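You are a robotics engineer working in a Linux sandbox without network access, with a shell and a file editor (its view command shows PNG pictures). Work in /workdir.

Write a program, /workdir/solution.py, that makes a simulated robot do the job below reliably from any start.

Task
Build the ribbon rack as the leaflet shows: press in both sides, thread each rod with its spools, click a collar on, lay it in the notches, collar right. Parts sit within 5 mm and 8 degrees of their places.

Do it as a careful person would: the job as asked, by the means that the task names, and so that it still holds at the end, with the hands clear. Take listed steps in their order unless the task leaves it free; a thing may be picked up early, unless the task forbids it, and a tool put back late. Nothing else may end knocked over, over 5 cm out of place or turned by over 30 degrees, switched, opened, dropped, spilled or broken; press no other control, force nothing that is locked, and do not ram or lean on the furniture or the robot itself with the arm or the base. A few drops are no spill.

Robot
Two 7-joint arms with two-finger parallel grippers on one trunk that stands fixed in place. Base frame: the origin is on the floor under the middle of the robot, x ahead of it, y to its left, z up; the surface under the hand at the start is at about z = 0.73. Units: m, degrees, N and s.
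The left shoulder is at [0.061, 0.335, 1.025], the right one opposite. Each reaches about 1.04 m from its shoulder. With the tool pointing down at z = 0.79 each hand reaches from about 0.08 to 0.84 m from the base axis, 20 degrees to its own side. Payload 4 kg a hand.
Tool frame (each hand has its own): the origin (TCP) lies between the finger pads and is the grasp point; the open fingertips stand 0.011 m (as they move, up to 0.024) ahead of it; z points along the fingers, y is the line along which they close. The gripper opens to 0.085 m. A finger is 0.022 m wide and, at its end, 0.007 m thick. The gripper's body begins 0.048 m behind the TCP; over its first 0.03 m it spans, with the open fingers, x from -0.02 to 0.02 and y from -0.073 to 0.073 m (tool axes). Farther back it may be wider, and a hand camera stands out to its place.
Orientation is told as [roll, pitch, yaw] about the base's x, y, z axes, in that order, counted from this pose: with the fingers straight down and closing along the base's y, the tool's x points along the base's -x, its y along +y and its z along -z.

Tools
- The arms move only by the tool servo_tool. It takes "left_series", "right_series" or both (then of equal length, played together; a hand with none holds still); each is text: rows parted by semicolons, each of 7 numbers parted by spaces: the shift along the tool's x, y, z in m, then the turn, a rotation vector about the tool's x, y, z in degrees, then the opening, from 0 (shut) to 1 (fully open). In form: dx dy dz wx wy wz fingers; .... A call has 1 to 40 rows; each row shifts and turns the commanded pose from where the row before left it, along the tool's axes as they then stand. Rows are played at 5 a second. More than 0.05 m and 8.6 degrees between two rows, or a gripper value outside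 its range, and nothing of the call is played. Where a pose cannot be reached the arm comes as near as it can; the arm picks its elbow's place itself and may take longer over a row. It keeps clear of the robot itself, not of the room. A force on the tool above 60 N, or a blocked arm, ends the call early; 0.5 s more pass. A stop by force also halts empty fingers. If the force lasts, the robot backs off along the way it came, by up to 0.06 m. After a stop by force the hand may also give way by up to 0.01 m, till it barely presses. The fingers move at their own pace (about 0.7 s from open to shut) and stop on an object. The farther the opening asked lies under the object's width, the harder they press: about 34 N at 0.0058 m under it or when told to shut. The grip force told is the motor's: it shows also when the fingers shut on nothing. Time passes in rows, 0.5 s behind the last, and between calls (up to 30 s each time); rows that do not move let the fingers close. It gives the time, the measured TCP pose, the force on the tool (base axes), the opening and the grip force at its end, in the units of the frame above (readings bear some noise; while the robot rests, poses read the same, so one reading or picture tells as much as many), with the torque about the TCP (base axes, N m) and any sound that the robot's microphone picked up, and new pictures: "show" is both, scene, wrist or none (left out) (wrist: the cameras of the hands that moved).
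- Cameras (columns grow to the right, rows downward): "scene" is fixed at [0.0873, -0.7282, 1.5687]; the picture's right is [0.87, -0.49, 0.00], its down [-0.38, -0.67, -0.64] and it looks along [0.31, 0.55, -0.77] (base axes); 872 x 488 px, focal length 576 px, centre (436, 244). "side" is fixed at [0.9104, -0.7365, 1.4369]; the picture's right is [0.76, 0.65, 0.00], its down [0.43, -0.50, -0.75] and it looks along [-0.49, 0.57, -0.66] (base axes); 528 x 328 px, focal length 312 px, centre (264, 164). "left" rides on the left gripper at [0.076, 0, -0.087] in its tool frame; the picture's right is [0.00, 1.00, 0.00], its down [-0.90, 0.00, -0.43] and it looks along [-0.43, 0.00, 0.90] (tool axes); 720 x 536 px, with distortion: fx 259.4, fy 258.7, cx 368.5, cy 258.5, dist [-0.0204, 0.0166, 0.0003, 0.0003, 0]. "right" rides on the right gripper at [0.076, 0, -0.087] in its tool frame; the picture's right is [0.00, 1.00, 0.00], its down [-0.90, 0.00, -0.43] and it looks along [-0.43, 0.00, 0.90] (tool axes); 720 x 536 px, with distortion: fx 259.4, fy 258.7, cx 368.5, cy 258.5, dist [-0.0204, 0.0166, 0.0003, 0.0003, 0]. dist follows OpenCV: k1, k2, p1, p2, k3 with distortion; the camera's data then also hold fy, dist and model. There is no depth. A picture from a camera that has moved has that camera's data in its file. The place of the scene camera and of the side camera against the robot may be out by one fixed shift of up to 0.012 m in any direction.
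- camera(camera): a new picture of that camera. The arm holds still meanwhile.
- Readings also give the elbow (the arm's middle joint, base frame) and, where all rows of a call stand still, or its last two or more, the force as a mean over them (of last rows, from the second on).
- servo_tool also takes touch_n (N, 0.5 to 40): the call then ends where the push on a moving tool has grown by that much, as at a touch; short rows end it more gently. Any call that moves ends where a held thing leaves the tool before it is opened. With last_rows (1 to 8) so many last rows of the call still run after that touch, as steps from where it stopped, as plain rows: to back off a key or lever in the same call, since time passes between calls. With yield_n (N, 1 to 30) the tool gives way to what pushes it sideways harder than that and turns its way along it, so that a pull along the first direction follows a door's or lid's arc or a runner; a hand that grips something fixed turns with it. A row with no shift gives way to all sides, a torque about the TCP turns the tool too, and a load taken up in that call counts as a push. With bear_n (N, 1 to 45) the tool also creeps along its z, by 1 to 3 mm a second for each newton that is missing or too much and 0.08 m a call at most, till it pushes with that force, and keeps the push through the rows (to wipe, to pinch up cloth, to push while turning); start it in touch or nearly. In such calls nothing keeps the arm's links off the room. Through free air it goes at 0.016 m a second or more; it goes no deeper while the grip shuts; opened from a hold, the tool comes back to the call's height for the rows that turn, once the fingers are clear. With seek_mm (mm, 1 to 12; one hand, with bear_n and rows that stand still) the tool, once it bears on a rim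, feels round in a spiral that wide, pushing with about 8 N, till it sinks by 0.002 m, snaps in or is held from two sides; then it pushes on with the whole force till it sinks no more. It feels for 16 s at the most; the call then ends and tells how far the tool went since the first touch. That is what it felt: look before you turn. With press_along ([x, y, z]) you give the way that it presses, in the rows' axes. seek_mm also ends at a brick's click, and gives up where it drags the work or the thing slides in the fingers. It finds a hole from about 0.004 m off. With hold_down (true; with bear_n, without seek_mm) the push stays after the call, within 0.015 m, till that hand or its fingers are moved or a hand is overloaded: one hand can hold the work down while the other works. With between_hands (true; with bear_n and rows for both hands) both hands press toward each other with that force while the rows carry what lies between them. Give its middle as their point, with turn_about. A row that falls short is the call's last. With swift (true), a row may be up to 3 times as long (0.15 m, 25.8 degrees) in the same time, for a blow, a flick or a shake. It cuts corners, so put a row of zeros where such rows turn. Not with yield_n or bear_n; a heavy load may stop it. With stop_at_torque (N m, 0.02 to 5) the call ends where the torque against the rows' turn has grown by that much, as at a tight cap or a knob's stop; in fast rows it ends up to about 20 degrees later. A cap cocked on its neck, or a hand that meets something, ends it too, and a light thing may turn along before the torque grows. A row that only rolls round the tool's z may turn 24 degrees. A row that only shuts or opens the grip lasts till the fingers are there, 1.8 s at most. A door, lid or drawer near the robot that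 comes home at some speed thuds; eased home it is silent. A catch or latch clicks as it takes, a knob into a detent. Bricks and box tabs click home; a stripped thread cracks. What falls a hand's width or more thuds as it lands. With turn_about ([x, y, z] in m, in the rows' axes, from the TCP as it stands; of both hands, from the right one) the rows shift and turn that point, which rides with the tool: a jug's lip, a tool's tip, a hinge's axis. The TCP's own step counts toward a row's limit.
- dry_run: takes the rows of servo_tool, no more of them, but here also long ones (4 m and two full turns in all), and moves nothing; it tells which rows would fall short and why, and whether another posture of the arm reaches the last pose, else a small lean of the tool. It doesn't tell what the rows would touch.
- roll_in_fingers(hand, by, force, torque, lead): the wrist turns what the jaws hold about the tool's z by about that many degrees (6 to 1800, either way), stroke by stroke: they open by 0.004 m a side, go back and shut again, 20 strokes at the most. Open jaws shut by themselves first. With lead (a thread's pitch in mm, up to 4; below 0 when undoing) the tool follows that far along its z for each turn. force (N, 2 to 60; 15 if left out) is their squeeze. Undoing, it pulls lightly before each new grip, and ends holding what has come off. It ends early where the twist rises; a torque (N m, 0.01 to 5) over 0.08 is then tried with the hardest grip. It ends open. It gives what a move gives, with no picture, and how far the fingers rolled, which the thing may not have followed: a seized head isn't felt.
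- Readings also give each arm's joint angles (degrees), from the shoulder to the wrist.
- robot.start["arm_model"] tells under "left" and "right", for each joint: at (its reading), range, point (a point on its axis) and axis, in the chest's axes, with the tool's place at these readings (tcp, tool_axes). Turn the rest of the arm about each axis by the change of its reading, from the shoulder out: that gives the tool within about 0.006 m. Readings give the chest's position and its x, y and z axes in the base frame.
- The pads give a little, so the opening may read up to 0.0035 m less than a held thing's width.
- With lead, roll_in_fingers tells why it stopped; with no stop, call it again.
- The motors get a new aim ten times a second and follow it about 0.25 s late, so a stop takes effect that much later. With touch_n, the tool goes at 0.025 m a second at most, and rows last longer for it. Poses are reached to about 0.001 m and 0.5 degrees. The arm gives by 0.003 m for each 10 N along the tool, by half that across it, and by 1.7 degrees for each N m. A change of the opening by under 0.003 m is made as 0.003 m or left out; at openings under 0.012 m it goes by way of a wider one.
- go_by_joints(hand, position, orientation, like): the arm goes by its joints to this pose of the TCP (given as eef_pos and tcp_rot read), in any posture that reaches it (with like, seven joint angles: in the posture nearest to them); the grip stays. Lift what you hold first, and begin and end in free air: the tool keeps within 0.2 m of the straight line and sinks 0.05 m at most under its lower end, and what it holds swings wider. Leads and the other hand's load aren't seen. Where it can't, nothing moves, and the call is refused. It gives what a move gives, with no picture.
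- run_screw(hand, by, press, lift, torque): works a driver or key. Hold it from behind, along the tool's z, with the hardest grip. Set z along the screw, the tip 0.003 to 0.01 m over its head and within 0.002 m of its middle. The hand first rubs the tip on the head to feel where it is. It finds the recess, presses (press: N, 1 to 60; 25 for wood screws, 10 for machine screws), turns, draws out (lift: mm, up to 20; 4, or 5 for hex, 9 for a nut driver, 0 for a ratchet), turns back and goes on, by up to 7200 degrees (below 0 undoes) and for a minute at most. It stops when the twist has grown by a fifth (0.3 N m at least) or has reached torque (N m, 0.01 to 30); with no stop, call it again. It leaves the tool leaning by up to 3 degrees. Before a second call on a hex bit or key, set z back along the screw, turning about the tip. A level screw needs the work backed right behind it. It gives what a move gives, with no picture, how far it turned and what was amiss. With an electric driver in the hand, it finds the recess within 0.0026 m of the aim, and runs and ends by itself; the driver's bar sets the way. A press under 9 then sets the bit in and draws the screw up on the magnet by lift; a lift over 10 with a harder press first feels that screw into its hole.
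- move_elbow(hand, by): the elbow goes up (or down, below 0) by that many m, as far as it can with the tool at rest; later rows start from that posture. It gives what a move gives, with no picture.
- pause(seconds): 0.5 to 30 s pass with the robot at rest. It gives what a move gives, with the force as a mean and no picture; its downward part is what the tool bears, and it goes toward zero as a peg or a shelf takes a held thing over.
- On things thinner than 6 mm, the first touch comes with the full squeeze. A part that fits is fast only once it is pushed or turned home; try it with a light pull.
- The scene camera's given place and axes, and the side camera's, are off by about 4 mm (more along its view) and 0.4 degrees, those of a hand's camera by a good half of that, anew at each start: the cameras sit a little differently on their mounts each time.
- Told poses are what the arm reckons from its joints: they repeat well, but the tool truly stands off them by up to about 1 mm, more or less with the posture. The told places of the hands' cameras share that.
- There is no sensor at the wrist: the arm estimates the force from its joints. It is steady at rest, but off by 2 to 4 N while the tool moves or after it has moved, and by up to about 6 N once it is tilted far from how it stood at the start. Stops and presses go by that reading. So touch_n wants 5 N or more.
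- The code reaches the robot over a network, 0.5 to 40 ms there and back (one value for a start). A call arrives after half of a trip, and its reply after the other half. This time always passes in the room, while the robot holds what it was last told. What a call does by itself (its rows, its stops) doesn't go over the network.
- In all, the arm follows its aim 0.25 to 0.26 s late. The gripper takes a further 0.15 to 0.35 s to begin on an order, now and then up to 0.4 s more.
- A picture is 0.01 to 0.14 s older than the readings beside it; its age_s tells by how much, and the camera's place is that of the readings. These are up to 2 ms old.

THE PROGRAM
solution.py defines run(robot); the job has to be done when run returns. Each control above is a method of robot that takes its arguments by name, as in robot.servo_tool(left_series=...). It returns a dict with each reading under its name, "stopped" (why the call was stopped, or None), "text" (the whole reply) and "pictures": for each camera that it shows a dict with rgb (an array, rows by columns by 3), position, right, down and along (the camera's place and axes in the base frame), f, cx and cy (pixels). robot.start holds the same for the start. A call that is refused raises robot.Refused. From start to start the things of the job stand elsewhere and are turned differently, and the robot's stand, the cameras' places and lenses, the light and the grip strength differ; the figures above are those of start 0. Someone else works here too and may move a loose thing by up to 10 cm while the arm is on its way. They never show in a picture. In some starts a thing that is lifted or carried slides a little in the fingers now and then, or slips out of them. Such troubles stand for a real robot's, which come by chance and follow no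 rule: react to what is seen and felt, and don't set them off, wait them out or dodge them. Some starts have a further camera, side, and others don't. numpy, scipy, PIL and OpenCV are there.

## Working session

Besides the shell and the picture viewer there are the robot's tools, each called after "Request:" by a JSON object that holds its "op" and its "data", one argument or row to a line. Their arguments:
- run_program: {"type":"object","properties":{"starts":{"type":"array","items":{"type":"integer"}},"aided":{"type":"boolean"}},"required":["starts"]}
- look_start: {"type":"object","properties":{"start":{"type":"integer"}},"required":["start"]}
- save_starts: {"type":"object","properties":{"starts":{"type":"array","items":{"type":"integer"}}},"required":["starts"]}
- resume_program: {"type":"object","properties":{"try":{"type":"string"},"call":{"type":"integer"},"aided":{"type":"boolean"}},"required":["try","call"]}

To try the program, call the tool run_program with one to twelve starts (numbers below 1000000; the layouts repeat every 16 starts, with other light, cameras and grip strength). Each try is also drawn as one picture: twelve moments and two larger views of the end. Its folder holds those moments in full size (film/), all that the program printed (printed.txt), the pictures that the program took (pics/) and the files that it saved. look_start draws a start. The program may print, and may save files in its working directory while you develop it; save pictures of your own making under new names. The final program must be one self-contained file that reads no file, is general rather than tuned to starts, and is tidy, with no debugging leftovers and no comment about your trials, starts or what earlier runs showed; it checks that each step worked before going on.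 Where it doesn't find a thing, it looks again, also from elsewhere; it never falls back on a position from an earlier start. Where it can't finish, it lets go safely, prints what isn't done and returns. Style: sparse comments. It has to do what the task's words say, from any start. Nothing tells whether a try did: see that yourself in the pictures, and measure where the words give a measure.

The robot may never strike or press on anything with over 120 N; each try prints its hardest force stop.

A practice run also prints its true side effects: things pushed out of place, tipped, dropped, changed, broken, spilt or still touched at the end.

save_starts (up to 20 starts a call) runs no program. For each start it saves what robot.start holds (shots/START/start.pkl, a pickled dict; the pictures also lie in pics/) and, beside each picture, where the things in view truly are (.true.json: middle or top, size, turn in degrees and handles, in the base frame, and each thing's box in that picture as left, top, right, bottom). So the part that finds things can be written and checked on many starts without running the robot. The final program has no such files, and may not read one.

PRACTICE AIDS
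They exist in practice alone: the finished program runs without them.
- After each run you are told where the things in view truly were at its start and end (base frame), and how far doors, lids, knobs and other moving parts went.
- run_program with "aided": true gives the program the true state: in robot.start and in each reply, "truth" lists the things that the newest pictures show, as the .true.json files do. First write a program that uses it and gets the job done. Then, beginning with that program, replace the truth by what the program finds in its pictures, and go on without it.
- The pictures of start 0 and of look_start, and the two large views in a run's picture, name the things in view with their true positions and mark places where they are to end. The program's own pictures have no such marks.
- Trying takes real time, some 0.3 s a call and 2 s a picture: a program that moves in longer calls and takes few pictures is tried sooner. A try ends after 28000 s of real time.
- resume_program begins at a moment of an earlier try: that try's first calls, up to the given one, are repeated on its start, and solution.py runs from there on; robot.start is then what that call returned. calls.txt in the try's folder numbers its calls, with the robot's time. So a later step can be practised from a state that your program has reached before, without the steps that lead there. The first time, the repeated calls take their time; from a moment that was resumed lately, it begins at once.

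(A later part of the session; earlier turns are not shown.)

```bash
cd /workdir && cat src/50_plan.py
```

```text
# ---------------------------------------------------------------- choosing grasps and ways

Grip = collections.namedtuple("Grip", "cost tool width depths")
Plan = collections.namedtuple("Plan", "cost arm part tool width opening goal")
NO_PLAN = Plan(np.inf, None, None, None, 0, 0, None)
PLAY = 4 * MM
PADS = Pose(mm(0, 0, 12))


def cheapest(plans):
    return min([NO_PLAN, *plans], key=lambda plan: plan.cost)


def slack_gap(part, width):
    """The opening at which the fingers let go."""
    return width + (5 * MM if isinstance(part, Rod) and part.fastened else 2 * PLAY)


def face_grips():
    return [Grip(tilt / 30 + reverse, Pose(mm(22, 0, 70), leaning(180, tilt, not reverse)), 10 * MM, mm(6))
            for tilt in (0, 8, 16, 24) for reverse in (False, True)]


def edge_grips():
    """For a fallen side: across its high step, to stand it up; or from top to bottom, just to move it."""
    found = []
    for face, on_top in itertools.product((90, 270), (False, True)):
        found += [Grip(abs(tilt - 45) / 50, Pose(mm(Side.HIGH_STEP, 0, z), leaning(face, tilt, on_top)), 61 * MM, mm(*range(12, 24)))
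                  for tilt, z in ((45, 87), (45, 90), (30, 86), (30, 89), (60, 90), (60, 93), (72, 94))]
        found += [Grip(cost, Pose(mm(x, 0, (top + 10) / 2), leaning(face, 90, on_top) @ about(UP, 90)), (top - 10) * MM, mm(*range(10, 22)))
                  for cost, x, top in ((0.3, -18, 81), (1, -89, 65))]
    return found


def grips(part):
    """Ways to hold the part: the tool in its frame, and how far its axis may lie ahead of the TCP."""
    def grip(cost, height, tilt, camera_on_top, width, *depths):
        return Grip(cost, Pose(mm(0, 0, height), leaning(180, tilt, camera_on_top)), width * MM, mm(*depths))

    if isinstance(part, Side):
        return face_grips() if part.upright else edge_grips()
    if isinstance(part, Spool):
        return [grip(abs(tilt - 38) / 40, 7, tilt, True, 50, *range(4, 15)) for tilt in (38, 30, 46, 58, 70)]
    if isinstance(part, Collar):
        return [grip(abs(tilt - 15) / 40, 6, tilt, True, 30, *range(6, 19)) for tilt in (15, 5, 25, 35, 50, 65)]
    if part.fastened:
        return [grip(abs(tilt - 60) / 30 + on_top / 2 + (depth - 12) / 10, 70, tilt, on_top, 50, depth, 16)
                for tilt in (60, 70, 80, 88) for on_top in (False, True) for depth in (12, 16)]
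    shaft = itertools.product((42, 52, 64, 76, 88, 102, 116, 132), (40, 55, 70, 82, 100))
    flange = itertools.product([22], (55, 70, 85, 100, 115))
    return [grip(abs(height - 70) / 100 + abs(tilt - 55) / 100 + on_top * 0.3, height, tilt, on_top,
                 2 * Rod.radius_at(height), 8, 12, 15, 17, 19, 20, 21, 21.7)
            for height, tilt in [*shaft, *flange, (4, 96), (6, 110), (8, 125)] for on_top in (False, True)]


def rolled(part, pose):
    """The poses that look the same as this one for the part."""
    if isinstance(part, Side):
        return [pose]
    level = np.degrees(np.arctan2(pose.R[2, 1], pose.R[2, 0])) if abs(pose.axis[2]) < 0.98 else 0
    return [pose @ spun(UP, level + roll) for roll in range(0, 360, 6 if isinstance(part, Rod) else 10)]


def centred(part, hold):
    """The part's pose in the tool frame once the fingers have squared it and drawn it to their middle."""
    if isinstance(part, Side):
        across = np.abs(hold.R[1]).argmax()
        pivot = hold.local(PADS.p)
        pivot[across] = (Side.HIGH_STEP * MM, 0, (45.5 if pivot[0] > -0.05 else 37.5) * MM)[across]
        pivot, spin = hold @ pivot, swing(hold.R[:, across], LEFT * np.sign(hold.R[1, across]))
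    else:
        pivot, spin = hold @ (hold.local(PADS.p) * UP), swing(hold.axis, hold.axis * [1, 0, 1])
    return Pose(pivot * [1, 0, 1] + spin @ (hold.p - pivot), spin @ hold.R)


def way_in(tool):
    """The most upward direction along which the open fingers pass what lies between them."""
    return unit(UP - tool.R[2, 1] * tool.R[:, 1])


def rate(scene, arm, tools, gaps, obstacles, rise):
    """The cost of working at each tool pose, coming from above; endless where it cannot be done."""
    strain = np.maximum(arm.strain(tools), arm.strain([tool.shifted(rise * UP) for tool in tools]) - 0.15)
    slopes = np.array([tool.R[2] for tool in tools])
    costs = np.where((strain < 0.9) & (slopes[:, 2] < -0.02), strain ** 2 + 0.6 * np.abs(slopes[:, 1]), np.inf)
    able = np.flatnonzero(np.isfinite(costs))
    if len(able):
        beads = np.vstack([hand_beads(round(gap / MM)) for gap in gaps])
        poses = [tools[i].shifted(by) for i in able for by in (0 * UP, 0.3 * rise * UP, rise * UP, 0.6 * rise * way_in(tools[i]))]
        room = clearance(poses, beads, obstacles, 14 * MM).reshape(-1, 4).min(1)
        over_table = clearance(poses[::4], beads, [TABLE.at(scene.kit)]) > 0.5 * MM
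        costs[able] += np.where(over_table & (room > 0.5 * MM), 2.5 * (1 - room / (14 * MM)) ** 3, np.inf)
    for failed in arm.shunned:
        costs += [0.7 * (norm(tool.twist_to(failed) * [1, 1, 1, 0.1, 0.1, 0.1]) < 0.05) for tool in tools]
    return costs


def plan_release(scene, arm, part, start, hold, width, goals):
    """The best (cost, tool pose, goal's index) to let go of the part at one of the goals, given as (cost, pose)."""
    best, obstacles = (np.inf, None, None), scene.obstacles(part)
    for index, (cost, goal) in enumerate(goals):
        if cost < best[0]:
            tools = [pose @ hold.inv for pose in rolled(part, goal)]
            costs = cost + rate(scene, arm, tools, [slack_gap(part, width)], obstacles, 0.05) + arm.effort(start, tools)
            if costs.min() < best[0]:
                best = costs.min(), tools[costs.argmin()], index
    return best


def deepest(tools, grip, floor, part):
    """The tool poses drawn back as far as the hand needs to clear the floor and the rest of the part."""
    beads = hand_beads(round(grip.width / MM))
    poses = [tool.advanced(-depth) for tool in tools for depth in grip.depths]
    fits = clearance(poses, beads[beads[:, 2] > 12 * MM], floor, 3 * MM).reshape(len(tools), -1) > 1.5 * MM
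    fits &= clearance(poses[:len(grip.depths)], hand_beads(round((grip.width + 2 * PLAY) / MM)), part.solids) > 2 * MM
    return [tool.advanced(-grip.depths[fit.argmax()]) for tool, fit in zip(tools, fits) if fit.any()]


def plan_grasp(scene, arm, part, goals):
    """The best grasp from which the part can be brought to a goal."""
    ways = [part.pose]
    if isinstance(part, Ring):
        ways = [way for way in (part.pose, part.pose @ spun(AHEAD, 180)) if way.axis[2] > -0.5]
    best, obstacles = NO_PLAN, scene.obstacles(part)
    floor = [TABLE.at(scene.kit)] + (scene.base.solids[:1] if isinstance(part, Ring) else obstacles)
    for grip, way in itertools.product(sorted(grips(part), key=lambda grip: grip.cost), ways):
        tools = [pose @ grip.tool for pose in rolled(part, way)] if grip.cost < best.cost else []
        tools = [tool for tool in tools if abs(tool.R[2, 1]) < 0.6 and tool.axis[2] < -0.02]
        tools = tools and deepest(tools, grip, floor, part)
        for cost, opening in ((grip.cost, grip.width + 4 * PLAY), (grip.cost + 0.4, grip.width + 2 * PLAY)):
            if not tools:
                break
            opening = min(opening, FULL_GAP)
            shallow = np.maximum(norm(np.array([tool.p for tool in tools]) - way @ grip.tool.p) - 16 * MM, 0)
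            costs = cost + 80 * shallow + rate(scene, arm, tools, [opening, grip.width], obstacles, 0.06)
            if costs.min() < best.cost:
                tool = tools[costs.argmin()]
                further, _, chosen = plan_release(scene, arm, part, tool, tool.inv @ way, grip.width, goals)
                if costs.min() + further < best.cost:
                    best = Plan(costs.min() + further, arm, part, tool, grip.width, opening, goals[chosen][1])
    return best


def free_spots(scene, part, count):
    """Goals with much room round them: on the mat or, for a side, on the base."""
    rest, yaws = part.rests[0]
    floors = [(scene.kit, np.arange(-140, 130, 15), np.arange(-430, 390, 15))]
    if isinstance(part, Side):
        floors.append((scene.base.pose, np.arange(-15, 31, 15), np.arange(-45, 46, 15)))
    poses, room = [], []
    for floor, xs, ys in floors:
        obstacles = scene.obstacles(part) + [solid.at(scene.kit) for solid in BRINKS]
        obstacles = [solid for solid in obstacles if floor is scene.kit or solid.distance(floor @ mm(0, 0, -5)) > 0]
        here = [floor @ Pose(mm(x, y, 0), about(UP, yaw)) @ rest for x in xs for y in ys for yaw in yaws]
        poses, room = poses + here, np.r_[room, clearance(here, part.beads, obstacles, 0.05)]
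    centres, axes = np.array([pose @ part.CENTRE for pose in poses]), np.array([pose.axis for pose in poses])
    costs = 10 * (0.05 - room) + 2 * np.maximum(1 - room / 0.012, 0) + 100 * (room < 2 * MM)
    ranks, spots = costs + 0.2 * norm(centres - scene.kit.p), []
    for _ in range(count):
        best = ranks.argmin()
        spots.append((costs[best], poses[best]))
        ranks += 3 * np.maximum(1 - norm(centres - centres[best]) / 0.06, 0) * (angle(axes, axes[best]) < 80)
    return spots


def way_out(arm, obstacles, rise):
    """The lift, straight or a little aslant, that leaves most room for the hand and its load."""
    slants = np.vstack([np.zeros(3), circle(8 * MM, 0, 8)[0]])
    poses = [arm.pose.shifted(slant * min(1, lift / 0.016) + lift * UP) for slant in slants for lift in mm(8, 16, 25, 35, 50)]
    room = clearance(poses, arm.beads(), obstacles, 3 * MM).reshape(len(slants), -1)
    socketed = clearance([arm.pose], arm.beads(), obstacles)[0] < -4 * MM
    slant = slants[0 if socketed else np.argmax(room.min(1) + room.mean(1) - 0.15 * norm(slants))]
    return [arm.pose.shifted(slant + lift * UP) for lift in (0.016, rise)]


def route(arm, goal, bulge, beads, obstacles):
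    """The way to the goal, as low as the things in between allow: straight, or bulging as the joints would go.
    Midway the tool comes upright if that spares the arm."""
    start, margin = arm.pose, 18 * MM
    turning = np.abs(arm.postures([goal])[0] - arm.joints)[4:].max()
    count = 3 + int(max(norm(goal.p - start.p) / 0.025, turning / 8))
    path = [Pose(p + bulge * (pose.p - p) * [1, 1, 0], pose.R)
            for p, pose in zip(np.linspace(start.p, goal.p, count), arm.sweep(goal, count))]
    arch = np.sin(np.linspace(0, np.pi, count))
    paths = [[pose.nudged(np.r_[0, 0, 0, upright * share * turn_of(swing(pose.axis, -UP))]) for pose, share in zip(path, arch)]
             for upright in (0, 0.5, 1)]
    path = min(paths, key=lambda path: max(arm.strain(path).max(), 0.9))
    lifts = np.arange(0, 0.32, 0.015)
    room = clearance([arm.drawn_in(pose.shifted(lift * UP)) for pose in path for lift in lifts], beads, obstacles, margin)
    blocked = room.reshape(count, -1) < margin
    heights = np.array([pose.p[2] for pose in path]) + (blocked * (lifts + 0.015)).max(1)
    heights = ndimage.maximum_filter1d(heights, 3) if blocked.any() else heights
    heights = np.minimum(np.maximum.accumulate(heights), np.maximum.accumulate(heights[::-1])[::-1])
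    return [arm.drawn_in(pose.shifted((height - pose.p[2]) * UP)) for pose, height in zip(path, heights)] + [goal]


def viewpoint(arm, eye, target, obstacles):
    """A tool pose that brings the camera to the eye, or near it, looking at the target."""
    options = []
    for pull, aim, roll in itertools.product((0, 0.04, 0.08, 0.14), (-0.18, 0, -0.36), range(0, 360, 15)):
        at = eye + pull * unit((arm.shoulder - eye) * [1, 1, 0])
        R = swing(-UP, target - at) @ about(UP, roll) @ TOOL_DOWN @ swing(vec(aim, 0, 1), UP)
        cost = 8 * pull + abs(aim + 0.18) + 0.1 * norm(turn_of(R @ arm.pose.R.T)) + 0.1 * norm(turn_of(R @ TOOL_DOWN))
        options.append((cost, Pose(at - R @ CAMERA_ON_TOOL, R)))
    costs, tools = zip(*options)
    strain = arm.strain(tools)
    tight = clearance(tools, hand_beads(85), obstacles) < 0.025
    return tools[np.argmin(costs + strain ** 2 + 10 * (strain > 0.85) + 100 * tight)]
```

```bash
cd /workdir && cat src/60_job.py
```

```text
# ---------------------------------------------------------------- looking, taking and placing

CLEAR_HEIGHT = 1.03

# Where the cameras go and what they look at, in mm from the foot of the base.
LEAFLET_VIEW = (-20, -90, 330), (160, -110, 30)
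VIEWS = {"right": [((70, -260, 330), (-10, -300, 0)), ((-150, -230, 330), (-20, -220, 0)),
                   ((-190, 60, 300), (0, 130, 20)), ((30, -20, 320), (0, 160, 20))],
         "left": [((-170, 220, 310), (0, 200, 20)), ((-40, 390, 320), (0, 330, 0)), ((10, 340, 310), (0, 120, 20)),
                  ((130, 170, 350), (20, 160, 20))]}


class Hands:
    def __init__(self, robot):
        self.robot, self.scene = robot, Scene()
        self.arms = {name: Arm(robot, name) for name in ("left", "right")}
        self.active = self.aimed = None
        self.random = np.random.default_rng(0)

    @property
    def holder(self):
        return next((arm for arm in self.arms.values() if arm.held), None)

    def obstacles(self, *but):
        if not self.scene.kit:
            return [box((200, 1200), (-1000, 1000), (700, 900))]
        return self.scene.obstacles(*but) + [TABLE.at(self.scene.kit)]

    def check(self, arm, stopped=None):
        """Raises if the load is gone or the move was stopped."""
        if arm.held and arm.gap < arm.width - 6 * MM:
            part, arm.held = arm.held, None
            part.pose = None
            raise Trouble(f"the {part} slipped out of the fingers")
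        if arm.held:
            arm.held.pose = arm.pose @ arm.hold
        if stopped:
            raise Trouble(f"the {arm.name} arm was stopped")

    def park(self, arm):
        aside = np.copysign(0.3, arm.shoulder[1])
        self.go(arm, Pose(arm.shoulder + [0.4, aside, -0.02], leaning(180, 5)), arm.opening)

    def travel(self, arm, goal, opening=None):
        for other in self.arms.values():
            if other is not arm and self.active is not arm:
                self.park(other)
        self.active = arm
        self.go(arm, goal, opening or arm.opening)

    def go(self, arm, goal, opening):
        if not self.follow_route(arm, goal, opening):
            self.unwind(arm, goal)
            self.follow_route(arm, goal, opening)
        if norm(arm.pose.p - goal.p) > 0.01:
            raise Trouble(f"the {arm.name} arm fell short")

    def follow_route(self, arm, goal, opening):
        """Goes by the first route that the arm can keep to. Returns whether there is one."""
        beads, obstacles = arm.beads() if arm.held else arm.beads(opening), self.obstacles(arm.held)
        for bulge in (0, 0.6, 1.1):
            path = route(arm, goal, bulge, beads, obstacles)
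            if opening != arm.opening and path[0].p[2] > arm.pose.p[2] + 5 * MM:
                self.check(arm, arm.move(path[0]))
            arm.opening = opening
            if arm.reaches(path):
                self.check(arm, arm.move(*path, speed=0.1 if arm.held else 0.2))
                return True
        return False

    def unwind(self, arm, goal):
        """Rises clear of the kit and swings into the plain posture, over the goal if it can."""
        raised = lambda pose: arm.drawn_in(pose.shifted(max(CLEAR_HEIGHT - pose.p[2], 0) * UP))
        self.check(arm, arm.move(arm.pose.shifted(0.03 * UP), raised(arm.pose), speed=0.1))
        ahead = Pose([*arm.shoulder[:2] + 0.45 * unit(arm.pose.p - arm.shoulder)[:2], CLEAR_HEIGHT], leaning(180, 0))
        for pose in (raised(goal), arm.pose, ahead, ahead @ spun(UP, 90), ahead @ spun(UP, -90)):
            if arm.pose.p[2] > CLEAR_HEIGHT - 0.08 and arm.strain([pose])[0] < 1 and not arm.swing_to(pose):
                break
        self.check(arm)

    def shoot(self, arm):
        shot = Shot(self.robot.camera(camera=arm.name)["pictures"][arm.name], arm)
        arm.bias += arm.pose.twist_to(shot.tool)
        return shot

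    def view(self, arm, eye, target, stray=0.0):
        eye = eye + stray * self.random.uniform(-1, 1, 3) * [1, 1, 0.4]
        self.travel(arm, viewpoint(arm, eye, target, self.obstacles(arm.held)), None if arm.held else FULL_GAP)
        return self.shoot(arm)

    def tour(self, stray):
        arms = sorted(self.arms.values(), key=lambda arm: arm is not self.active)
        return [self.view(arm, *self.scene.kit @ mm(*view), stray) for arm in arms for view in VIEWS[arm.name]]

    def confirm(self, arm, part, slide):
        """Measures the part from where the hand is. Raises if it is in view but not there."""
        support = self.scene.fit(part, [self.shoot(arm)], slide)
        if support is not None and support < part.sure:
            raise Trouble(f"the {part} is not where it should be")

    def plan(self, part, goals):
        plans = [plan_grasp(self.scene, arm, part, goals) for arm in self.arms.values()]
        return cheapest(plan._replace(cost=plan.cost + 0.15 * (plan.arm is not self.active)) for plan in plans)

    def take(self, plan):
        """Picks the part up and lifts it clear. Returns the arm that holds it."""
        _, arm, part, tool, width, opening, _ = plan
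        if not arm:
            raise Trouble("there is no room to take the next part")
        self.aimed, grasp = tool, part.pose.local(tool.p)
        self.travel(arm, tool.shifted(0.06 * way_in(tool)), max(opening, 0.05))
        self.confirm(arm, part, 6 * MM)
        tool = Pose([*(part.pose @ grasp)[:2], tool.p[2]], tool.R)
        arm.opening = opening
        self.check(arm, arm.move(*(tool.shifted(back * way_in(tool)) for back in (0.06, 0.03)), speed=0.05))
        if arm.move(tool, speed=0.025, touch_n=9) and norm(arm.pose.p - tool.p) < 3 * MM:
            arm.shift(2.5 * MM * UP)
        if norm(arm.pose.p - tool.p) < 5 * MM:
            arm.set_fingers(width - 8 * MM if isinstance(part, Spool) else 0)
        if not width - 4 * MM < arm.gap < width + 2.5 * MM:
            arm.set_fingers(opening)
            arm.shift(0.06 * way_in(tool))
            raise Trouble(f"the {part} was missed")
        arm.held, arm.width = part, width
        arm.hold = arm.pose.inv @ part.pose
        if isinstance(part, Ring) and arm.hold.axis[2] > 0:
            arm.hold = arm.hold @ spun(AHEAD, 180)
        arm.hold = centred(part, arm.hold)
        self.check(arm, arm.move(*way_out(arm, self.scene.obstacles(part), 0.05), speed=0.06))
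        return arm

    def fetch(self, parts, goals):
        """Returns the arm that holds one of these parts, taking the handiest if none does."""
        if self.holder and self.holder.held not in parts:
            self.put_away(self.holder)
            raise Trouble("the hand was not free")
        return self.holder or self.take(cheapest(self.plan(part, goals) for part in parts))

    def measure(self, arm, target):
        """Finds afresh how the load sits in the fingers, and where its target stands."""
        shot, part, fits = self.shoot(arm), arm.held, []
        slips = mm(0, -11, 11, -22, 22, -33, 33) if isinstance(part, Rod) else [0]
        for pitch, slip, slide in [(0, 0, 3), *itertools.product((0, -15, 15, -35, 35), slips, [16])]:
            part.pose = shot.tool @ PADS @ spun(LEFT, pitch) @ PADS.inv @ arm.hold.advanced(slip)
            guess = Guess(part, (4, 0.5, 4), (0.3, 4, 0.3), shot.tool.R, (shot.tool @ PADS).p)
            support = adjust([guess], [shot], self.scene.parts, slide * MM, (5, 3, 2, 1.5))[0][0]
            doubt = 0.004 * slide + 0.001 * abs(pitch) + abs(slip) + 0.05 * self.scene.miscoloured(part, [shot])
            fits.append((support - doubt, part.pose))
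        support, part.pose = max(fits, key=lambda fit: fit[0])
        if support > 0.3:
            arm.hold = shot.tool.inv @ part.pose
        self.check(arm)
        if support <= 0.3:
            raise Trouble(f"the {part} cannot be made out in the fingers")
        support = self.scene.fit(target, [shot], 3 * MM) if target else None
        if support is not None and support < 0.35 and not isinstance(target, Block):
            raise Trouble(f"the {target} is not where it should be")

    def aim(self, arm, goal):
        """The nearest tool pose that has the load at the goal."""
        now = arm.pose @ arm.hold
        return Pose(goal.p, goal.R if isinstance(arm.held, Side) else swing(now.axis, goal.axis) @ now.R) @ arm.hold.inv

    def bring(self, arm, goals, hover, target=None):
        """Brings the load to `hover` from one of its goals and lines it up. Returns the tool pose for letting go."""
        part = arm.held
        for _ in range(4):
            _, tool, chosen = plan_release(self.scene, arm, part, arm.pose, arm.hold, arm.width, goals())
            if not tool:
                raise Trouble(f"there is no way to put the {part} in its place")
            self.aimed, over = tool, tool.shifted(hover(tool))
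            if norm(arm.pose.twist_to(over) * [1, 1, 1, 0.1, 0.1, 0.1]) > 0.03:
                self.travel(arm, over)
            else:
                self.check(arm, arm.move(over, speed=0.1))
            self.measure(arm, target)
            better = self.aim(arm, goals()[chosen][1])
            if norm(tool.twist_to(better) * [1, 1, 1, 0.1, 0.1, 0.1]) < 5 * MM:
                return better
        raise Trouble(f"the {part} could not be lined up")

    def lower(self, arm, tool, entry, slack):
        """Sinks the load to the tool pose, slowly where it enters, and feels round if it lands over `slack` too high."""
        across = unit(tool.R[:, 1] * [1, 1, 0])
        misses = sorted(itertools.product(range(-4, 5), range(-2, 3)), key=lambda cell: np.hypot(0.55 * cell[0], cell[1]))
        for miss in 1.4 * MM * np.array(misses[:23]) @ [np.cross(across, UP), across]:
            over = lambda height: tool.shifted(miss + height * UP)
            height = arm.pose.p[2] - tool.p[2]
            start = min(height, entry + 5 * MM)
            self.check(arm, arm.move(over(height), over(start), speed=0.06))
            if not arm.move(over(max(start - 11 * MM, 0)), speed=0.012, touch_n=6):
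                arm.shift((tool.p[2] - arm.pose.p[2]) * UP, speed=0.025, touch_n=8)
            self.check(arm)
            if arm.pose.p[2] - tool.p[2] < slack:
                return
            self.check(arm, arm.shift(7 * MM * UP))
        raise Trouble(f"the {arm.held} does not go in")

    def press(self, arm, travel):
        """Pushes straight down till something snaps home or bears the full push, then takes the push off."""
        rest, floor = arm.force, arm.pose.p[2] - travel
        arm.heard, home = "", False
        for _ in range(45):
            push = arm.force - rest
            home = "snap" in arm.heard or push[2] > 51
            if home or arm.pose.p[2] < floor:
                break
            if arm.shift(-2.5 * MM * UP):
                break
        for _ in range(6):
            push = arm.force - rest
            if push[2] < 4:
                break
            arm.shift(0.45 * MM * push[2] * UP)
        return home or "snap" in arm.heard

    def let_go(self, arm, pose, rise=0.05):
        part, arm.held = arm.held, None
        arm.set_fingers(slack_gap(part, arm.width))
        part.pose = pose
        self.check(arm, arm.shift(rise * way_in(arm.pose)))

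    def put(self, arm, spots):
        """Sets the load down at one of the spots."""
        part = arm.held
        self.lower(arm, self.bring(arm, lambda: spots, lambda tool: 0.018 * UP), 0, 8 * MM)
        self.let_go(arm, min((spot for _, spot in spots), key=lambda spot: norm(spot.p - part.pose.p)))
        self.confirm(arm, part, 4 * MM)

    def insert(self, arm, holder):
        """Stands the load in a block or between rails."""
        part, depth = arm.held, holder.DEPTH * MM
        tool = self.bring(arm, lambda: [(0, holder.seat)], lambda tool: (depth + 0.018) * UP, holder)
        self.lower(arm, tool, depth, 0.6 * depth)
        self.let_go(arm, holder.seat)
        self.confirm(arm, part, 4 * MM)

    def put_away(self, arm):
        """Frees the hand: stands its load in a holder, or else lays it on the mat."""
        part = arm.held
        for holder in sorted(self.scene.free_holders(part), key=lambda holder: norm(holder.pose.p - arm.pose.p))[:1]:
            with contextlib.suppress(Trouble):
                self.insert(arm, holder)
        if arm.held:
            with contextlib.suppress(Trouble):
                self.put(arm, free_spots(self.scene, part, 4))
        if arm.held:
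            with contextlib.suppress(Trouble):
                spot = free_spots(self.scene, part, 1)[0][1]
                self.travel(arm, arm.pose.shifted(Pose(spot @ part.pose.local(part.centre)).p - part.centre + 0.1 * UP))
            arm.shift((self.scene.kit.p[2] + 0.02 - arm.pose.p[2]) * UP, speed=0.025, touch_n=6)
            self.let_go(arm, None)


# ---------------------------------------------------------------- the job

class Builder(Hands):
    def __init__(self, robot):
        super().__init__(robot)
        self.doubtful, self.checked, self.setbacks = False, False, 0

    @property
    def stray(self):
        """How far to move off the usual viewpoints."""
        return 0.025 * min(self.setbacks, 3)

    def survey(self):
        self.scene = scene = Scene()
        right, arms = self.arms["right"], list(self.arms.values())
        first = self.view(right, vec(0.55, -0.08, 1.16), vec(0.58, -0.08, 0.75), self.stray)
        calibrate_on_pads(right, [first])
        scene.anchor([first])
        leaflet = self.view(right, *scene.kit @ mm(*LEAFLET_VIEW), self.stray)
        shots = [first, leaflet] + self.tour(self.stray)
        for arm in arms:
            calibrate_on_pads(arm, [shot for shot in shots if shot.arm is arm])
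        scene.calibrate(shots, arms, 15 * MM)
        scene.lay_out()
        scene.read_leaflet(leaflet)
        scene.search(shots)
        scene.calibrate(shots, arms)

    def look_again(self):
        shots = self.tour(self.stray)
        self.scene.review(shots)
        self.scene.search(shots)
        if self.scene.missing:
            raise Trouble("not found: " + ", ".join(map(str, self.scene.missing)))

    def plan_standing(self, part, pose):
        """The best plan to stand the part in a free holder, were it to lie at this pose."""
        true_pose, part.pose = part.pose, pose
        plan = self.plan(part, [(norm(holder.pose.p - pose.p), holder.seat) for holder in self.scene.free_holders(part)])
        part.pose = true_pose
        return plan

    def stand(self, parts):
        """Stands one of these rods or sides in a holder, or first lays it where it can be taken for that."""
        scene, plans = self.scene, []
        for part in parts:
            plan = self.plan_standing(part, part.pose)
            bearable, count = (2.8, 6) if isinstance(part, Rod) else (4.2, 30)
            if plan.cost > bearable:
                spots = [(cost + self.plan_standing(part, pose).cost / 2, pose) for cost, pose in free_spots(scene, part, count)]
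                plan = cheapest([plan, self.plan(part, spots)])
            pinned = clearance([part.pose.shifted(8 * MM * UP)], part.beads, scene.solids(part))[0] < -2 * MM
            plans.append(plan._replace(cost=plan.cost + 1.5 * pinned))
        plan = cheapest(plans)
        arm = self.take(plan)
        if angle(plan.goal.axis, UP) < 5:
            self.insert(arm, min(scene.holders, key=lambda holder: norm(holder.seat.p - plan.goal.p)))
        else:
            self.put(arm, [(0, plan.goal)])

    def press_side(self, place):
        base = self.scene.base
        goals = lambda: [(0, base.seat(place))]
        arm = self.fetch(self.scene.sides, goals())
        tool = self.bring(arm, goals, lambda tool: 0.024 * UP - 0.35 * Base.SEATS[place].p * LEFT, base)
        self.lower(arm, tool, 10 * MM, 5 * MM)
        if not self.press(arm, 0.034):
            raise Trouble("the side does not snap in")
        self.scene.sides.remove(arm.held)
        base.filled.append(place)
        self.let_go(arm, None)
        self.confirm(arm, base, 3 * MM)

    def thread(self, rod):
        scene, index = self.scene, len(rod.rings)
        rod.pose = scene.block_of(rod).seat
        rings = [ring for ring in scene.rings if ring.colour == scene.rows[rod.row][index]]
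        is_spool = isinstance(rings[0], Spool)
        lifts = mm(4, 12, 22, 35) if is_spool else mm(3, 12)
        goals = lambda: [(40 * lift, rod.ring_pose(index, rings[0]).advanced(lift)) for lift in lifts]
        arm = self.fetch(rings, goals())
        ring = arm.held
        entry = lambda tool: rod.tip[2] + ring.HEIGHT / 2 * MM - (tool @ arm.hold).p[2]
        aside = lambda tool: -(ring.RADIUS + 30) * MM * unit(tool.R[:, 0] * [1, 1, 0])
        tool = self.bring(arm, goals, lambda tool: (entry(tool) + 0.012) * UP + aside(tool), rod)
        self.lower(arm, tool, entry(tool), 8 * MM if is_spool else entry(tool) - 5 * MM)
        scene.rings.remove(ring)
        rod.rings.append(ring)
        self.let_go(arm, None, rod.tip[2] + 0.035 - arm.pose.p[2])
        self.confirm(arm, rod, 3 * MM)

    def click_collar(self, rod):
        """Presses the collar home with a fingertip on each side of the rod."""
        gap, options = 15 * MM, []
        top = rod.pose @ mm(0, 0, rod.level(len(rod.rings)))
        for arm, tilt in itertools.product(self.arms.values(), (0, 10, 20, 30)):
            lowest = Pose(vec(5 * MM * (tilt > 0), 0, -fingertip(gap)))
            tools = [Pose(top, leaning(azimuth, tilt)) @ lowest for azimuth in range(0, 360, 10)]
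            costs = rate(self.scene, arm, tools, [gap], self.scene.obstacles(rod), 0.04)
            costs += tilt / 50 + 0.5 * (arm is not self.active) + arm.effort(arm.pose, tools)
            options.append((costs.min(), arm, tools[costs.argmin()]))
        cost, arm, tool = min(options, key=lambda option: option[0])
        if cost == np.inf:
            raise Trouble("the collar is out of reach")
        self.aimed = tool
        self.travel(arm, tool.shifted(0.035 * UP), gap)
        arm.move(tool.shifted(6 * MM * UP), speed=0.025, touch_n=8)
        pressed = self.press(arm, arm.pose.p[2] - tool.p[2] + 5 * MM)
        rod.fastened = pressed and arm.pose.p[2] - tool.p[2] < 5 * MM
        self.check(arm, arm.shift(0.04 * UP))
        if not rod.fastened:
            raise Trouble("the collar does not click on")

    def lay(self, rod):
        """Lowers the rod into its notches; where the fingers lack room, it sinks the last bit by itself."""
        base = self.scene.base
        goals = lambda: [(60 * lift, base.notches(rod.row).shifted(lift * UP)) for lift in mm(0, 4, 8, 12)]
        arm = self.fetch([rod], goals())
        entry = lambda tool: base.notches(rod.row).p[2] + 18 * MM - (tool @ arm.hold).p[2]
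        tool = self.bring(arm, goals, lambda tool: (entry(tool) + 0.017) * UP, base)
        self.lower(arm, tool, entry(tool), 0.6 * entry(tool))
        self.let_go(arm, base.notches(rod.row))
        self.confirm(arm, rod, 4 * MM)

    def inspect(self):
        """Looks the finished rack over."""
        scene, rack = self.scene, self.scene.base.pose
        shots = [self.view(self.active, rack @ mm(*eye), rack @ mm(0, 0, 50), self.stray)
                 for eye in ((-130, -90, 270), (-130, 90, 270), (20, 0, 310))]
        scene.review(shots)
        if scene.missing or not all(scene.is_laid(rod) and scene.shows_colours(rod, shots) for rod in scene.rods):
            raise Trouble("the rack does not look as it should")
        self.checked = True

    def left_to_do(self):
        scene = self.scene
        tasks = [f"press in the {place} side" for place in Base.SEATS if place not in scene.base.filled]
        for row, name in enumerate(("back", "middle", "front")):
            rod = next((rod for rod in scene.rods if rod.row == row), Rod())
            tasks += [f"thread the {name} rod"] * (len(rod.rings) < 4) + [f"click its collar on"] * (not rod.fastened)
            tasks += [f"lay the {name} rod in its notches"] * (not scene.is_laid(rod))
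        return tasks or ["look the rack over"]

    def step(self):
        """Does the next thing that the state of the kit asks for."""
        scene = self.scene
        if not scene.rows:
            return self.survey()
        if not self.holder and (self.doubtful or scene.missing):
            self.doubtful = False
            return self.look_again()
        loose = [rod for rod in scene.rods if not rod.fastened and not scene.block_of(rod)]
        loose += [side for side in scene.sides if not side.upright or self.holder and self.holder.width > 20 * MM]
        if loose:
            return self.put_away(self.holder) if self.holder else self.stand(loose)
        for place in Base.SEATS:
            if place not in scene.base.filled:
                return self.press_side(place)
        for row in range(3):
            rod = min(scene.rods, key=lambda rod: (rod.row != row, rod.row is not None, rod.pose.p[0]))
            rod.row = row
            if len(rod.rings) < len(scene.rows[row]):
                return self.thread(rod)
            if not rod.fastened:
                return self.click_collar(rod)
            if not scene.is_laid(rod) or self.holder and self.holder.held is rod:
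                return self.lay(rod)
        return self.inspect()

    def work(self):
        """Returns why the job was given up, or None once it is done."""
        fewest, failed_holding = np.inf, False
        for _ in range(150):
            try:
                if failed_holding and self.holder and self.setbacks > 1:
                    self.put_away(self.holder)
                self.step()
                failed_holding = False
            except (Trouble, self.robot.Refused) as trouble:
                self.doubtful, self.setbacks, failed_holding = True, self.setbacks + 1, bool(self.holder)
                if self.aimed:
                    self.active.shunned.append(self.aimed)
                    self.aimed = None
                if self.setbacks > 9:
                    return trouble
            if self.checked:
                return None
            remaining = len(self.left_to_do()) + len(self.scene.rings) - sum(map(bool, map(self.scene.block_of, self.scene.rods))) / 4
            if self.scene.rows and remaining < fewest:
                fewest, self.setbacks = remaining, 0
        return "there is no headway"

    def withdraw(self):
        for arm in self.arms.values():
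            with contextlib.suppress(Trouble, self.robot.Refused):
                if arm.held:
                    self.put_away(arm)
            with contextlib.suppress(Trouble, self.robot.Refused):
                self.park(arm)


def run(robot):
    builder = Builder(robot)
    reason = builder.work()
    builder.withdraw()
    if reason:
        print(f"Given up, since {reason}. Still to do: {', '.join(builder.left_to_do())}.")
```

```bash
cd /workdir && cat dev/debug.py dev/resume.py dev/sum.sh dev/off.py; cat /tmp/s.py /tmp/g.py /tmp/r.py /tmp/sub.py; ls runs; df -h . | tail -1
```

```text
# ---- development logging
import pickle, time, traceback, copy
np.set_printoptions(precision=1, suppress=True, linewidth=200)
_LOG = open("log.txt", "w")
_B = [None]
_N = [0]
def _now():
    return max(a.reading["time_s"] for a in _B[0].arms.values()) if _B[0] else 0
def LOG(*a):
    print("%6.1f" % _now(), *a, file=_LOG, flush=True)
def _kit(p):
    return (_B[0].scene.kit.local(p) * 1e3) if _B[0].scene.kit else p * 1e3
def _att(t):
    back = -t.axis
    return "az%d tilt%d cam%+.1f" % (np.degrees(np.arctan2(back[1], back[0])) % 360, angle(back, UP), t.R[2, 0])
def _wrap(cls, name):
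    def deco(f):
        old = getattr(cls, name)
        setattr(cls, name, lambda self, *a, **k: f(old, self, *a, **k))
    return deco
@_wrap(Hands, "__init__")
def _(old, self, robot):
    old(self, robot); _B[0] = self
    pickle.dump({k: (v if k != "pictures" else {n: {a: b for a, b in p.items() if a != "rgb"} for n, p in v.items()}) for k, v in robot.start.items()}, open("start.pkl", "wb"))
@_wrap(Hands, "shoot")
def _(old, self, arm):
    p = self.robot.camera(camera=arm.name)["pictures"][arm.name]
    s = Shot(p, arm); s.n = _N[0]; _N[0] += 1; arm.bias += arm.pose.twist_to(s.tool)
    pickle.dump(dict(hand=arm.name, pic=p, read={k: v for k, v in arm.reading.items() if k not in ("pictures", "truth")},
                     state=pickle.dumps(_plain((self.scene, arm.held, arm.hold, arm.mount, arm.width)))), open("s%03d.pkl" % s.n, "wb"))
    LOG("  shot", s.n, arm.name, "bias", arm.bias[:3] * 1e3, "j", arm.joints.round())
    return s
def _plain(x, memo=None):
    memo = {} if memo is None else memo
    if isinstance(x, (list, tuple)): return [_plain(v, memo) for v in x]
    if isinstance(x, dict): return {k: _plain(v, memo) for k, v in x.items()}
    if isinstance(x, (Part, Pose, Scene)):
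        if id(x) not in memo:
            memo[id(x)] = d = {"__class__": type(x).__name__}
            d.update({k: _plain(v, memo) for k, v in vars(x).items()})
        return memo[id(x)]
    return x
@_wrap(Arm, "note")
def _(old, self, r):
    out = old(self, r)
    h = [t for t in r["text"].splitlines() if t.startswith("heard")]
    _LAST.append("%s F%s g%.1f" % (_kit(self.pose.p), self.force, self.gap * 1e3))
    if out or h or _VERBOSE[0]: LOG("    ", self.name, _kit(self.pose.p), "F", self.force, "gap %.1f" % (self.gap * 1e3), out or "", *h)
    return out
_VERBOSE = [0]
_REV = [0]
@_wrap(Scene, "review")
def _(old, self, shots):
    k = len(_ADJ); known = [p for p in self.movable if p.pose]; old(self, shots); LOG("  review", *_ADJ[k:], "lost", *[p for p in known if not p.pose])
@_wrap(Arm, "swing_to")
def _(old, self, t):
    LOG("  SWING", self.name, self.joints.round(), self.postures([t])[0].round()); r = old(self, t)
    if r: LOG("  swing:", r[:400])
    return r
@_wrap(Arm, "reaches")
def _(old, self, path):
    robot = self.robot
    class P:
        def dry_run(_, **k):
            r = robot.dry_run(**k)
            if "would fall short" in r["text"]: LOG("  dry:", r["text"][:600].replace("\n", " | "), "of", len(list(k.values())[0].split(";")))
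            return r
    self.robot = P()
    try: return old(self, path)
    finally: self.robot = robot
@_wrap(Scene, "fit")
def _(old, self, part, shots, *a, **k):
    p0 = part.centre; r = old(self, part, shots, *a, **k)
    if len(shots) < 2 or _REV[0]: LOG("  fit", part, _ADJ[-1], "moved", (part.centre - p0) * 1e3, "tilt %.1f" % angle(part.pose.axis, UP))
    return r
@_wrap(Hands, "measure")
def _(old, self, arm, target):
    h0 = arm.hold
    try: return old(self, arm, target)
    finally:
        if arm.held:
            c = h0.local(PADS.p); d = h0.twist_to(arm.hold)
            LOG("  measure", _att(arm.pose), "hold", (arm.hold @ c - PADS.p) * 1e3, np.degrees(d[3:]), "gap %.1f" % (arm.gap * 1e3), "supports", *_ADJ[-7:])
_ADJ = []
_adjust = adjust
def adjust(*a, **k):
    r = _adjust(*a, **k); _ADJ.append("%d/%d" % (r[0][0] * 100, r[1][0])); return r
@_wrap(Hands, "take")
def _(old, self, p):
    if p.arm: LOG("  TAKE", p.part, _kit(p.part.centre), "%.2f" % p.cost, p.arm.name, _att(p.tool), "in part", p.part.pose.local(p.tool.p) * 1e3, "open %d" % (p.opening * 1e3))
    try: return old(self, p)
    except Trouble:
        if p.arm: LOG("  take failed:", _LAST[-6:])
        raise
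_LAST = []
@_wrap(Scene, "search")
def _(old, self, shots):
    before = self.missing; old(self, shots)
    if len(before) < 10: LOG("  search", *["%s %s" % (p, p.pose and (_kit(p.centre), p.pose.axis.round(2))) for p in before])
    else: LOG("  search missing", *self.missing, "| rods", *[(_kit(p.pose.p), _kit(p.tip)) for p in self.rods if p.pose])
for _name in ("lower", "press"):
    @_wrap(Hands, _name)
    def _(old, self, arm, *a, _name=_name, **k):
        _VERBOSE[0] = 1
        try: r = old(self, arm, *a, **k)
        finally: _VERBOSE[0] = 0
        LOG("  " + _name, r); return r
for _name in [n for n, f in vars(Builder).items() if callable(f) and n not in ("__init__", "step", "left_to_do", "work", "plan_standing")] + ["put_away"]:
    @_wrap(Builder, _name)
    def _(old, self, *a, _name=_name, **k):
        LOG(_name.upper(), *[x if not isinstance(x, list) else len(x) for x in a])
        try: return old(self, *a, **k)
        except (Trouble, self.robot.Refused) as e: LOG("TROUBLE", _name, e); _TR.append("%d:%s" % (_now(), e)); raise
_TR = []
_run = run
def run(robot):
    try: _run(robot)
    except Exception: LOG(traceback.format_exc()); print(traceback.format_exc()[-400:])
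    print("OK" if _B[0].checked else "FAIL", _TR)
    LOG("END", [str(p) for p in _B[0].scene.missing], "cpu %.0f" % time.process_time())
"""usage: resume.py RUN N  -> builds solution.py that goes on from picture N of that run"""
import sys, pickle, base64, subprocess, os
run, n = sys.argv[1], int(sys.argv[2]); d = '/workdir/runs/' + run
shots = [pickle.load(open(d + '/s%03d.pkl' % i, 'rb')) for i in range(n + 1)]
last = {s['hand']: s['state'] for s in shots}
st = pickle.load(open(d + '/start.pkl', 'rb'))
blob = base64.b64encode(pickle.dumps((last, shots[-1]['hand'], st))).decode()
cams = [l for l in open(d + '/calls.txt') if 'camera' in l]
open('/workdir/dev/_res.py', 'w').write('''
import base64
def _rebuild(x, memo):
    if isinstance(x, list): return [_rebuild(v, memo) for v in x]
    if isinstance(x, dict) and "__class__" in x:
        if id(x) not in memo:
            memo[id(x)] = o = object.__new__(globals()[x["__class__"]])
            o.__dict__.update({k: _rebuild(v, memo) for k, v in x.items() if k != "__class__"})
        return memo[id(x)]
    if isinstance(x, dict): return {k: _rebuild(v, memo) for k, v in x.items()}
    return x
_init0 = Builder.__init__
def _init(self, robot):
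    last, hand, st = pickle.loads(base64.b64decode("%s"))
    now = robot.start; robot.start = st; _init0(self, robot); robot.start = now
    r = robot.pause(seconds=0.5)
    for h, a in self.arms.items():
        W, held, hold, a.mount, width = _rebuild(pickle.loads(last[h]), {}); a.reading = r; a.opening = a.gap
        if h == hand:
            self.scene, self.active = W, a
            if not hasattr(W, 'rails'): W.rails = [Rails(W.kit @ Pose(mm(3.75, y, 9))) for y in (-125, -175)]
            if held: a.held, a.hold, a.width, a.opening = held, hold, width, (width - 8 * MM if isinstance(held, Spool) else 0)
Builder.__init__ = _init
''' % blob)
subprocess.run(['/workdir/mk.sh', 'dev/_res.py'] + sys.argv[3:]); print('call', cams[n - len(shots) + (len(shots))].split()[0])
#!/bin/sh
# short view of a run's log
grep -v "   shot \|    fit \|   fit \|  measure\|^ *[0-9.]*      \|lower None\|press True" /workdir/runs/$1/log.txt | cut -c1-${2:-190}
import sys,glob,time,pickle; sys.path.insert(0,'/workdir')
from lib0 import tile,save
for _f in sorted(glob.glob('/workdir/src/*.py')): exec(compile(open(_f).read(),_f,'exec'))
np.set_printoptions(precision=2,suppress=True,linewidth=170)
SURV=sorted(glob.glob('/workdir/runs/00[89]_start*/survey.pkl'),key=lambda f:int(f.split('start')[1].split('/')[0])%16)
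def survey(i):
    D=pickle.load(open(SURV[i],'rb'))
    class R: start=dict(D['start'],pictures={})
    from lib0 import load
    n=int(SURV[i].split('start')[1].split('/')[0]); R.start['pictures']=load(n)['pictures']
    A={h:Arm(R,h) for h in('left','right')}; S=[]
    for s in D['shots']:
        A[s['hand']].reading=s['read']; S.append(Shot(s['pic'],A[s['hand']]))
    b=np.array([t for t in D['truth'] if 'side' in t['name']][0]['centre'])+[-.004,.125,0]; b[2]=.757
    return A,S,D['truth'],b
def draw(shot,parts,scenery=None,k=2,crop=None):
    im=cv2.resize(np.clip(shot.image,0,255).astype(np.uint8),None,fx=k,fy=k,interpolation=cv2.INTER_CUBIC)
    for p in parts:
        P,uv,n=shot.trace(p,[s for q in (scenery or parts) if q is not p for s in q.solids])
        for u in uv: cv2.circle(im,tuple(np.round((u+.5)*k-.5).astype(int)),0 if k<2 else 1,(0,255,255),-1)
    if crop is not None:
        c,r=crop; u=((shot.project(np.array(c))+.5)*k).astype(int); im=cv2.copyMakeBorder(im,2000,2000,2000,2000,0); u=np.clip(u,-1000,2500)+2000
        im=im[u[1]-r:u[1]+r,u[0]-r:u[0]+r]
    return im
def _rebuild(x, memo):
    if isinstance(x, list): return [_rebuild(v, memo) for v in x]
    if isinstance(x, dict) and "__class__" in x:
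        if id(x) not in memo:
            memo[id(x)] = o = object.__new__(globals()[x["__class__"]])
            o.__dict__.update({k: _rebuild(v, memo) for k, v in x.items() if k != "__class__"})
        return memo[id(x)]
    if isinstance(x, dict): return {k: _rebuild(v, memo) for k, v in x.items()}
    return x
_ARMS = {}
def shot_of(run, n):
    """(shot, scene) as they were when picture n of that run was taken"""
    run = sorted(glob.glob('/workdir/runs/%s' % run))[-1]
    if run not in _ARMS:
        st = pickle.load(open(run + '/start.pkl', 'rb'))
        class R: start = st
        _ARMS[run] = {h: Arm(R, h) for h in ('left', 'right')}
    s = pickle.load(open(run + '/s%03d.pkl' % n, 'rb')); a = _ARMS[run][s['hand']]; a.reading = s['read']
    W, a.held, a.hold, a.mount, a.width = _rebuild(pickle.loads(s['state']), {})
    shot = Shot(s['pic'], a); a.bias = np.zeros(6); a.bias = a.pose.twist_to(shot.tool)
    return shot, W
def show(run, ns, name='v/x.png', k=2, r=None, cols=2, raw=False, gain=1.0):
    ims = []
    for n in ns:
        s, W = shot_of(run, n); s.image = s.image * gain
        if s.arm.held: s.arm.held.pose = s.tool @ s.arm.hold
        crop = (s.tool.advanced(0.02).p, r) if r else None
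        if raw: ims.append(draw(s, [], k=k, crop=crop))
        ims.append(draw(s, W.parts, k=k, crop=crop))
    save('/workdir/' + name, tile(ims, cols))
exec(open('/workdir/dev/bench.py').read())
import json
for name in sys.argv[1:]:
    if name.isdigit(): A, S, T, b = survey(int(name)); n=int(name)
    else: A, S = fresh(name); n=int(name.split('start')[1])%16
    arms=list(A.values()); t0=time.time()
    W = Scene(); calibrate_on_pads(A['right'], S[:1]); W.anchor(S[:1])
    for a in arms: calibrate_on_pads(a, [s for s in S if s.arm is a])
    W.calibrate(S, arms, 15*MM); W.lay_out()
    if name.isdigit(): W.rings += [Spool(c) for c in list(HUES) * 2]
    else: W.read_leaflet(S[1])
    W.search(S); W.calibrate(S,arms)
    T=[t for f in glob.glob('/workdir/shots/%d/pics/*.true.json'%n) for t in (lambda T:T if isinstance(T,list) else T['things'])(json.load(open(f)))]
    C=np.array([t['centre'] for t in T])
    err=lambda p:(p.centre-C[norm(C-p.centre).argmin()])*1e3
    sup=lambda p:100*adjust([Guess(p,1e-3,1e-3)],S,W.parts,reaches=(1.5,))[0][0]
    E=np.array([err(p) for p in W.rings if isinstance(p,Spool) and p.pose])
    print(name,'%.0fs'%(time.time()-t0),'MISSING' if W.missing else '',*W.missing,'| spools',E.mean(0).round(1),'max %.1f'%norm(E).max(),'min sup %d'%min(sup(p) for p in W.rings if p.pose),'| rods',*['%.1f/%d'%(norm(err(p)),sup(p)) for p in W.rods if p.pose],'| sides',*['%d'%sup(p) for p in W.sides if p.pose],*['%s tilt %d sup %d'%(p,angle(p.pose.axis,UP),sup(p)) for p in W.rings if p.pose and angle(p.pose.axis,UP)>3],flush=True)
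    pickle.dump((W,[a.mount for a in arms]),open('/tmp/H_%s.pkl'%name,'wb'))
exec(open('/workdir/dev/bench.py').read())
def att(t):
    back=-t.axis; return "%d/%d%s"%(np.degrees(np.arctan2(back[1],back[0]))%360,angle(back,UP),'+' if t.R[2,0]>0 else '-')
def desc(p):
    if not p.arm: return 'NONE'
    return '%s %.1f %s h%d d%d t%d o%d'%(p.arm.name[0],p.cost,att(p.tool),p.part.pose.local(p.tool.p)[2]*1e3,1e3*norm(p.part.pose.local(p.tool.p)[:2]),angle(-p.tool.axis,p.part.pose.axis),p.opening*1e3)
class Done(Exception): pass
class B(Builder):
    def __init__(s,A,W): s.arms,s.scene,s.active=A,W,A['left']; s.setbacks=0
    def take(s,p):
        print('   take',(W.kit.local(p.part.centre)*1e3).round() if p.arm else '',desc(p),end=' ')
        if not p.arm: raise Done
        s.p=p; return p.arm
    def put(s,arm,goals,*a):
        s.p.part.pose=s.p.goal; print('->',(W.kit.local(s.p.part.centre)*1e3).round(),s.p.goal.axis.round(1),'%.0fs'%(time.time()-t0),flush=True)
    insert=put
def load(name):
    A,S=survey(int(name))[:2] if name.isdigit() else fresh(name,[])
    W=pickle.load(open('/tmp/H_%s.pkl'%name,'rb'))[0]
    if not hasattr(W,'rails'): W.rails=[Rails(W.kit@Pose(mm(3.75,y,9))) for y in (-125,-175)]
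    return A,W
if __name__=='__main__':
  for name in sys.argv[1:]:
    A,W=load(name)
    print('==',name,'%.3f %.3f'%tuple(W.kit.p[:2])); b=B(A,W)
    try:
        for k in range(6):
            loose=[r for r in W.rods if not W.block_of(r)]; t0=time.time()
            if loose: b.stand(loose)
    except Done: print()
exec(open('/tmp/g.py').read().split("if __name__")[0])
def again(run,ns):
    S=[]
    for n in ns:
        s,W=shot_of(run,n); S.append(s)
    if not hasattr(W,'rails'): W.rails=[Rails(W.kit@Pose(mm(3.75,y,9))) for y in (-125,-175)]
    return S,W,_ARMS[sorted(glob.glob('/workdir/runs/%s' % run))[-1]]
if __name__=='__main__':
    run,n0=sys.argv[1],int(sys.argv[2])
    S,W,A=again(run,range(n0,n0+8)); miss=W.missing; print(*miss)
    t0=time.time(); W.review(S); miss=W.missing; W.search(S); print('%.1fs'%(time.time()-t0))
    for p in miss: print(p, p.pose and (W.kit.local(p.centre)*1e3, p.pose.axis, p.pose.R[:,0], W.fit(p,S)))
    save('/workdir/v/x.png',tile([draw(s,[p for p in miss if p.pose],W.parts,k=1) for s in S[1::2]],2))
import glob as _g
def _p(f): return _g.glob('/workdir/src/%02d*.py'%int(f))[0]
def sub(f, a, b):
    s=open(_p(f)).read(); assert s.count(a)==1, (f,s.count(a),a); open(_p(f),'w').write(s.replace(a,b))
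def between(f,a,b):
    s=open(_p(f)).read(); i=s.index(a); return s[i:s.index(b,i)] if b else s[i:]
002_start4
003_start4
004_start4
005_start4
006_start4
008_start0
008_start1
008_start2
008_start3
008_start5
008_start6
008_start7
008_start8
009_start10
009_start12
009_start14
009_start15
009_start20
009_start27
009_start29
009_start9
010_start20
010_start4
011_start4
012_start0
012_start1
012_start20
012_start4
012_start5
012_start7
013_start4
014_start4
015_start34
015_start35
015_start38
015_start40
015_start41
015_start42
016_start43
016_start44
016_start45
016_start46
016_start47
016_start54
017_start59
017_start60
017_start61
017_start62
017_start63
017_start70
018_start62
019_start62
020_start59
/dev/vda        252G  6.5G   75G   8% /
```

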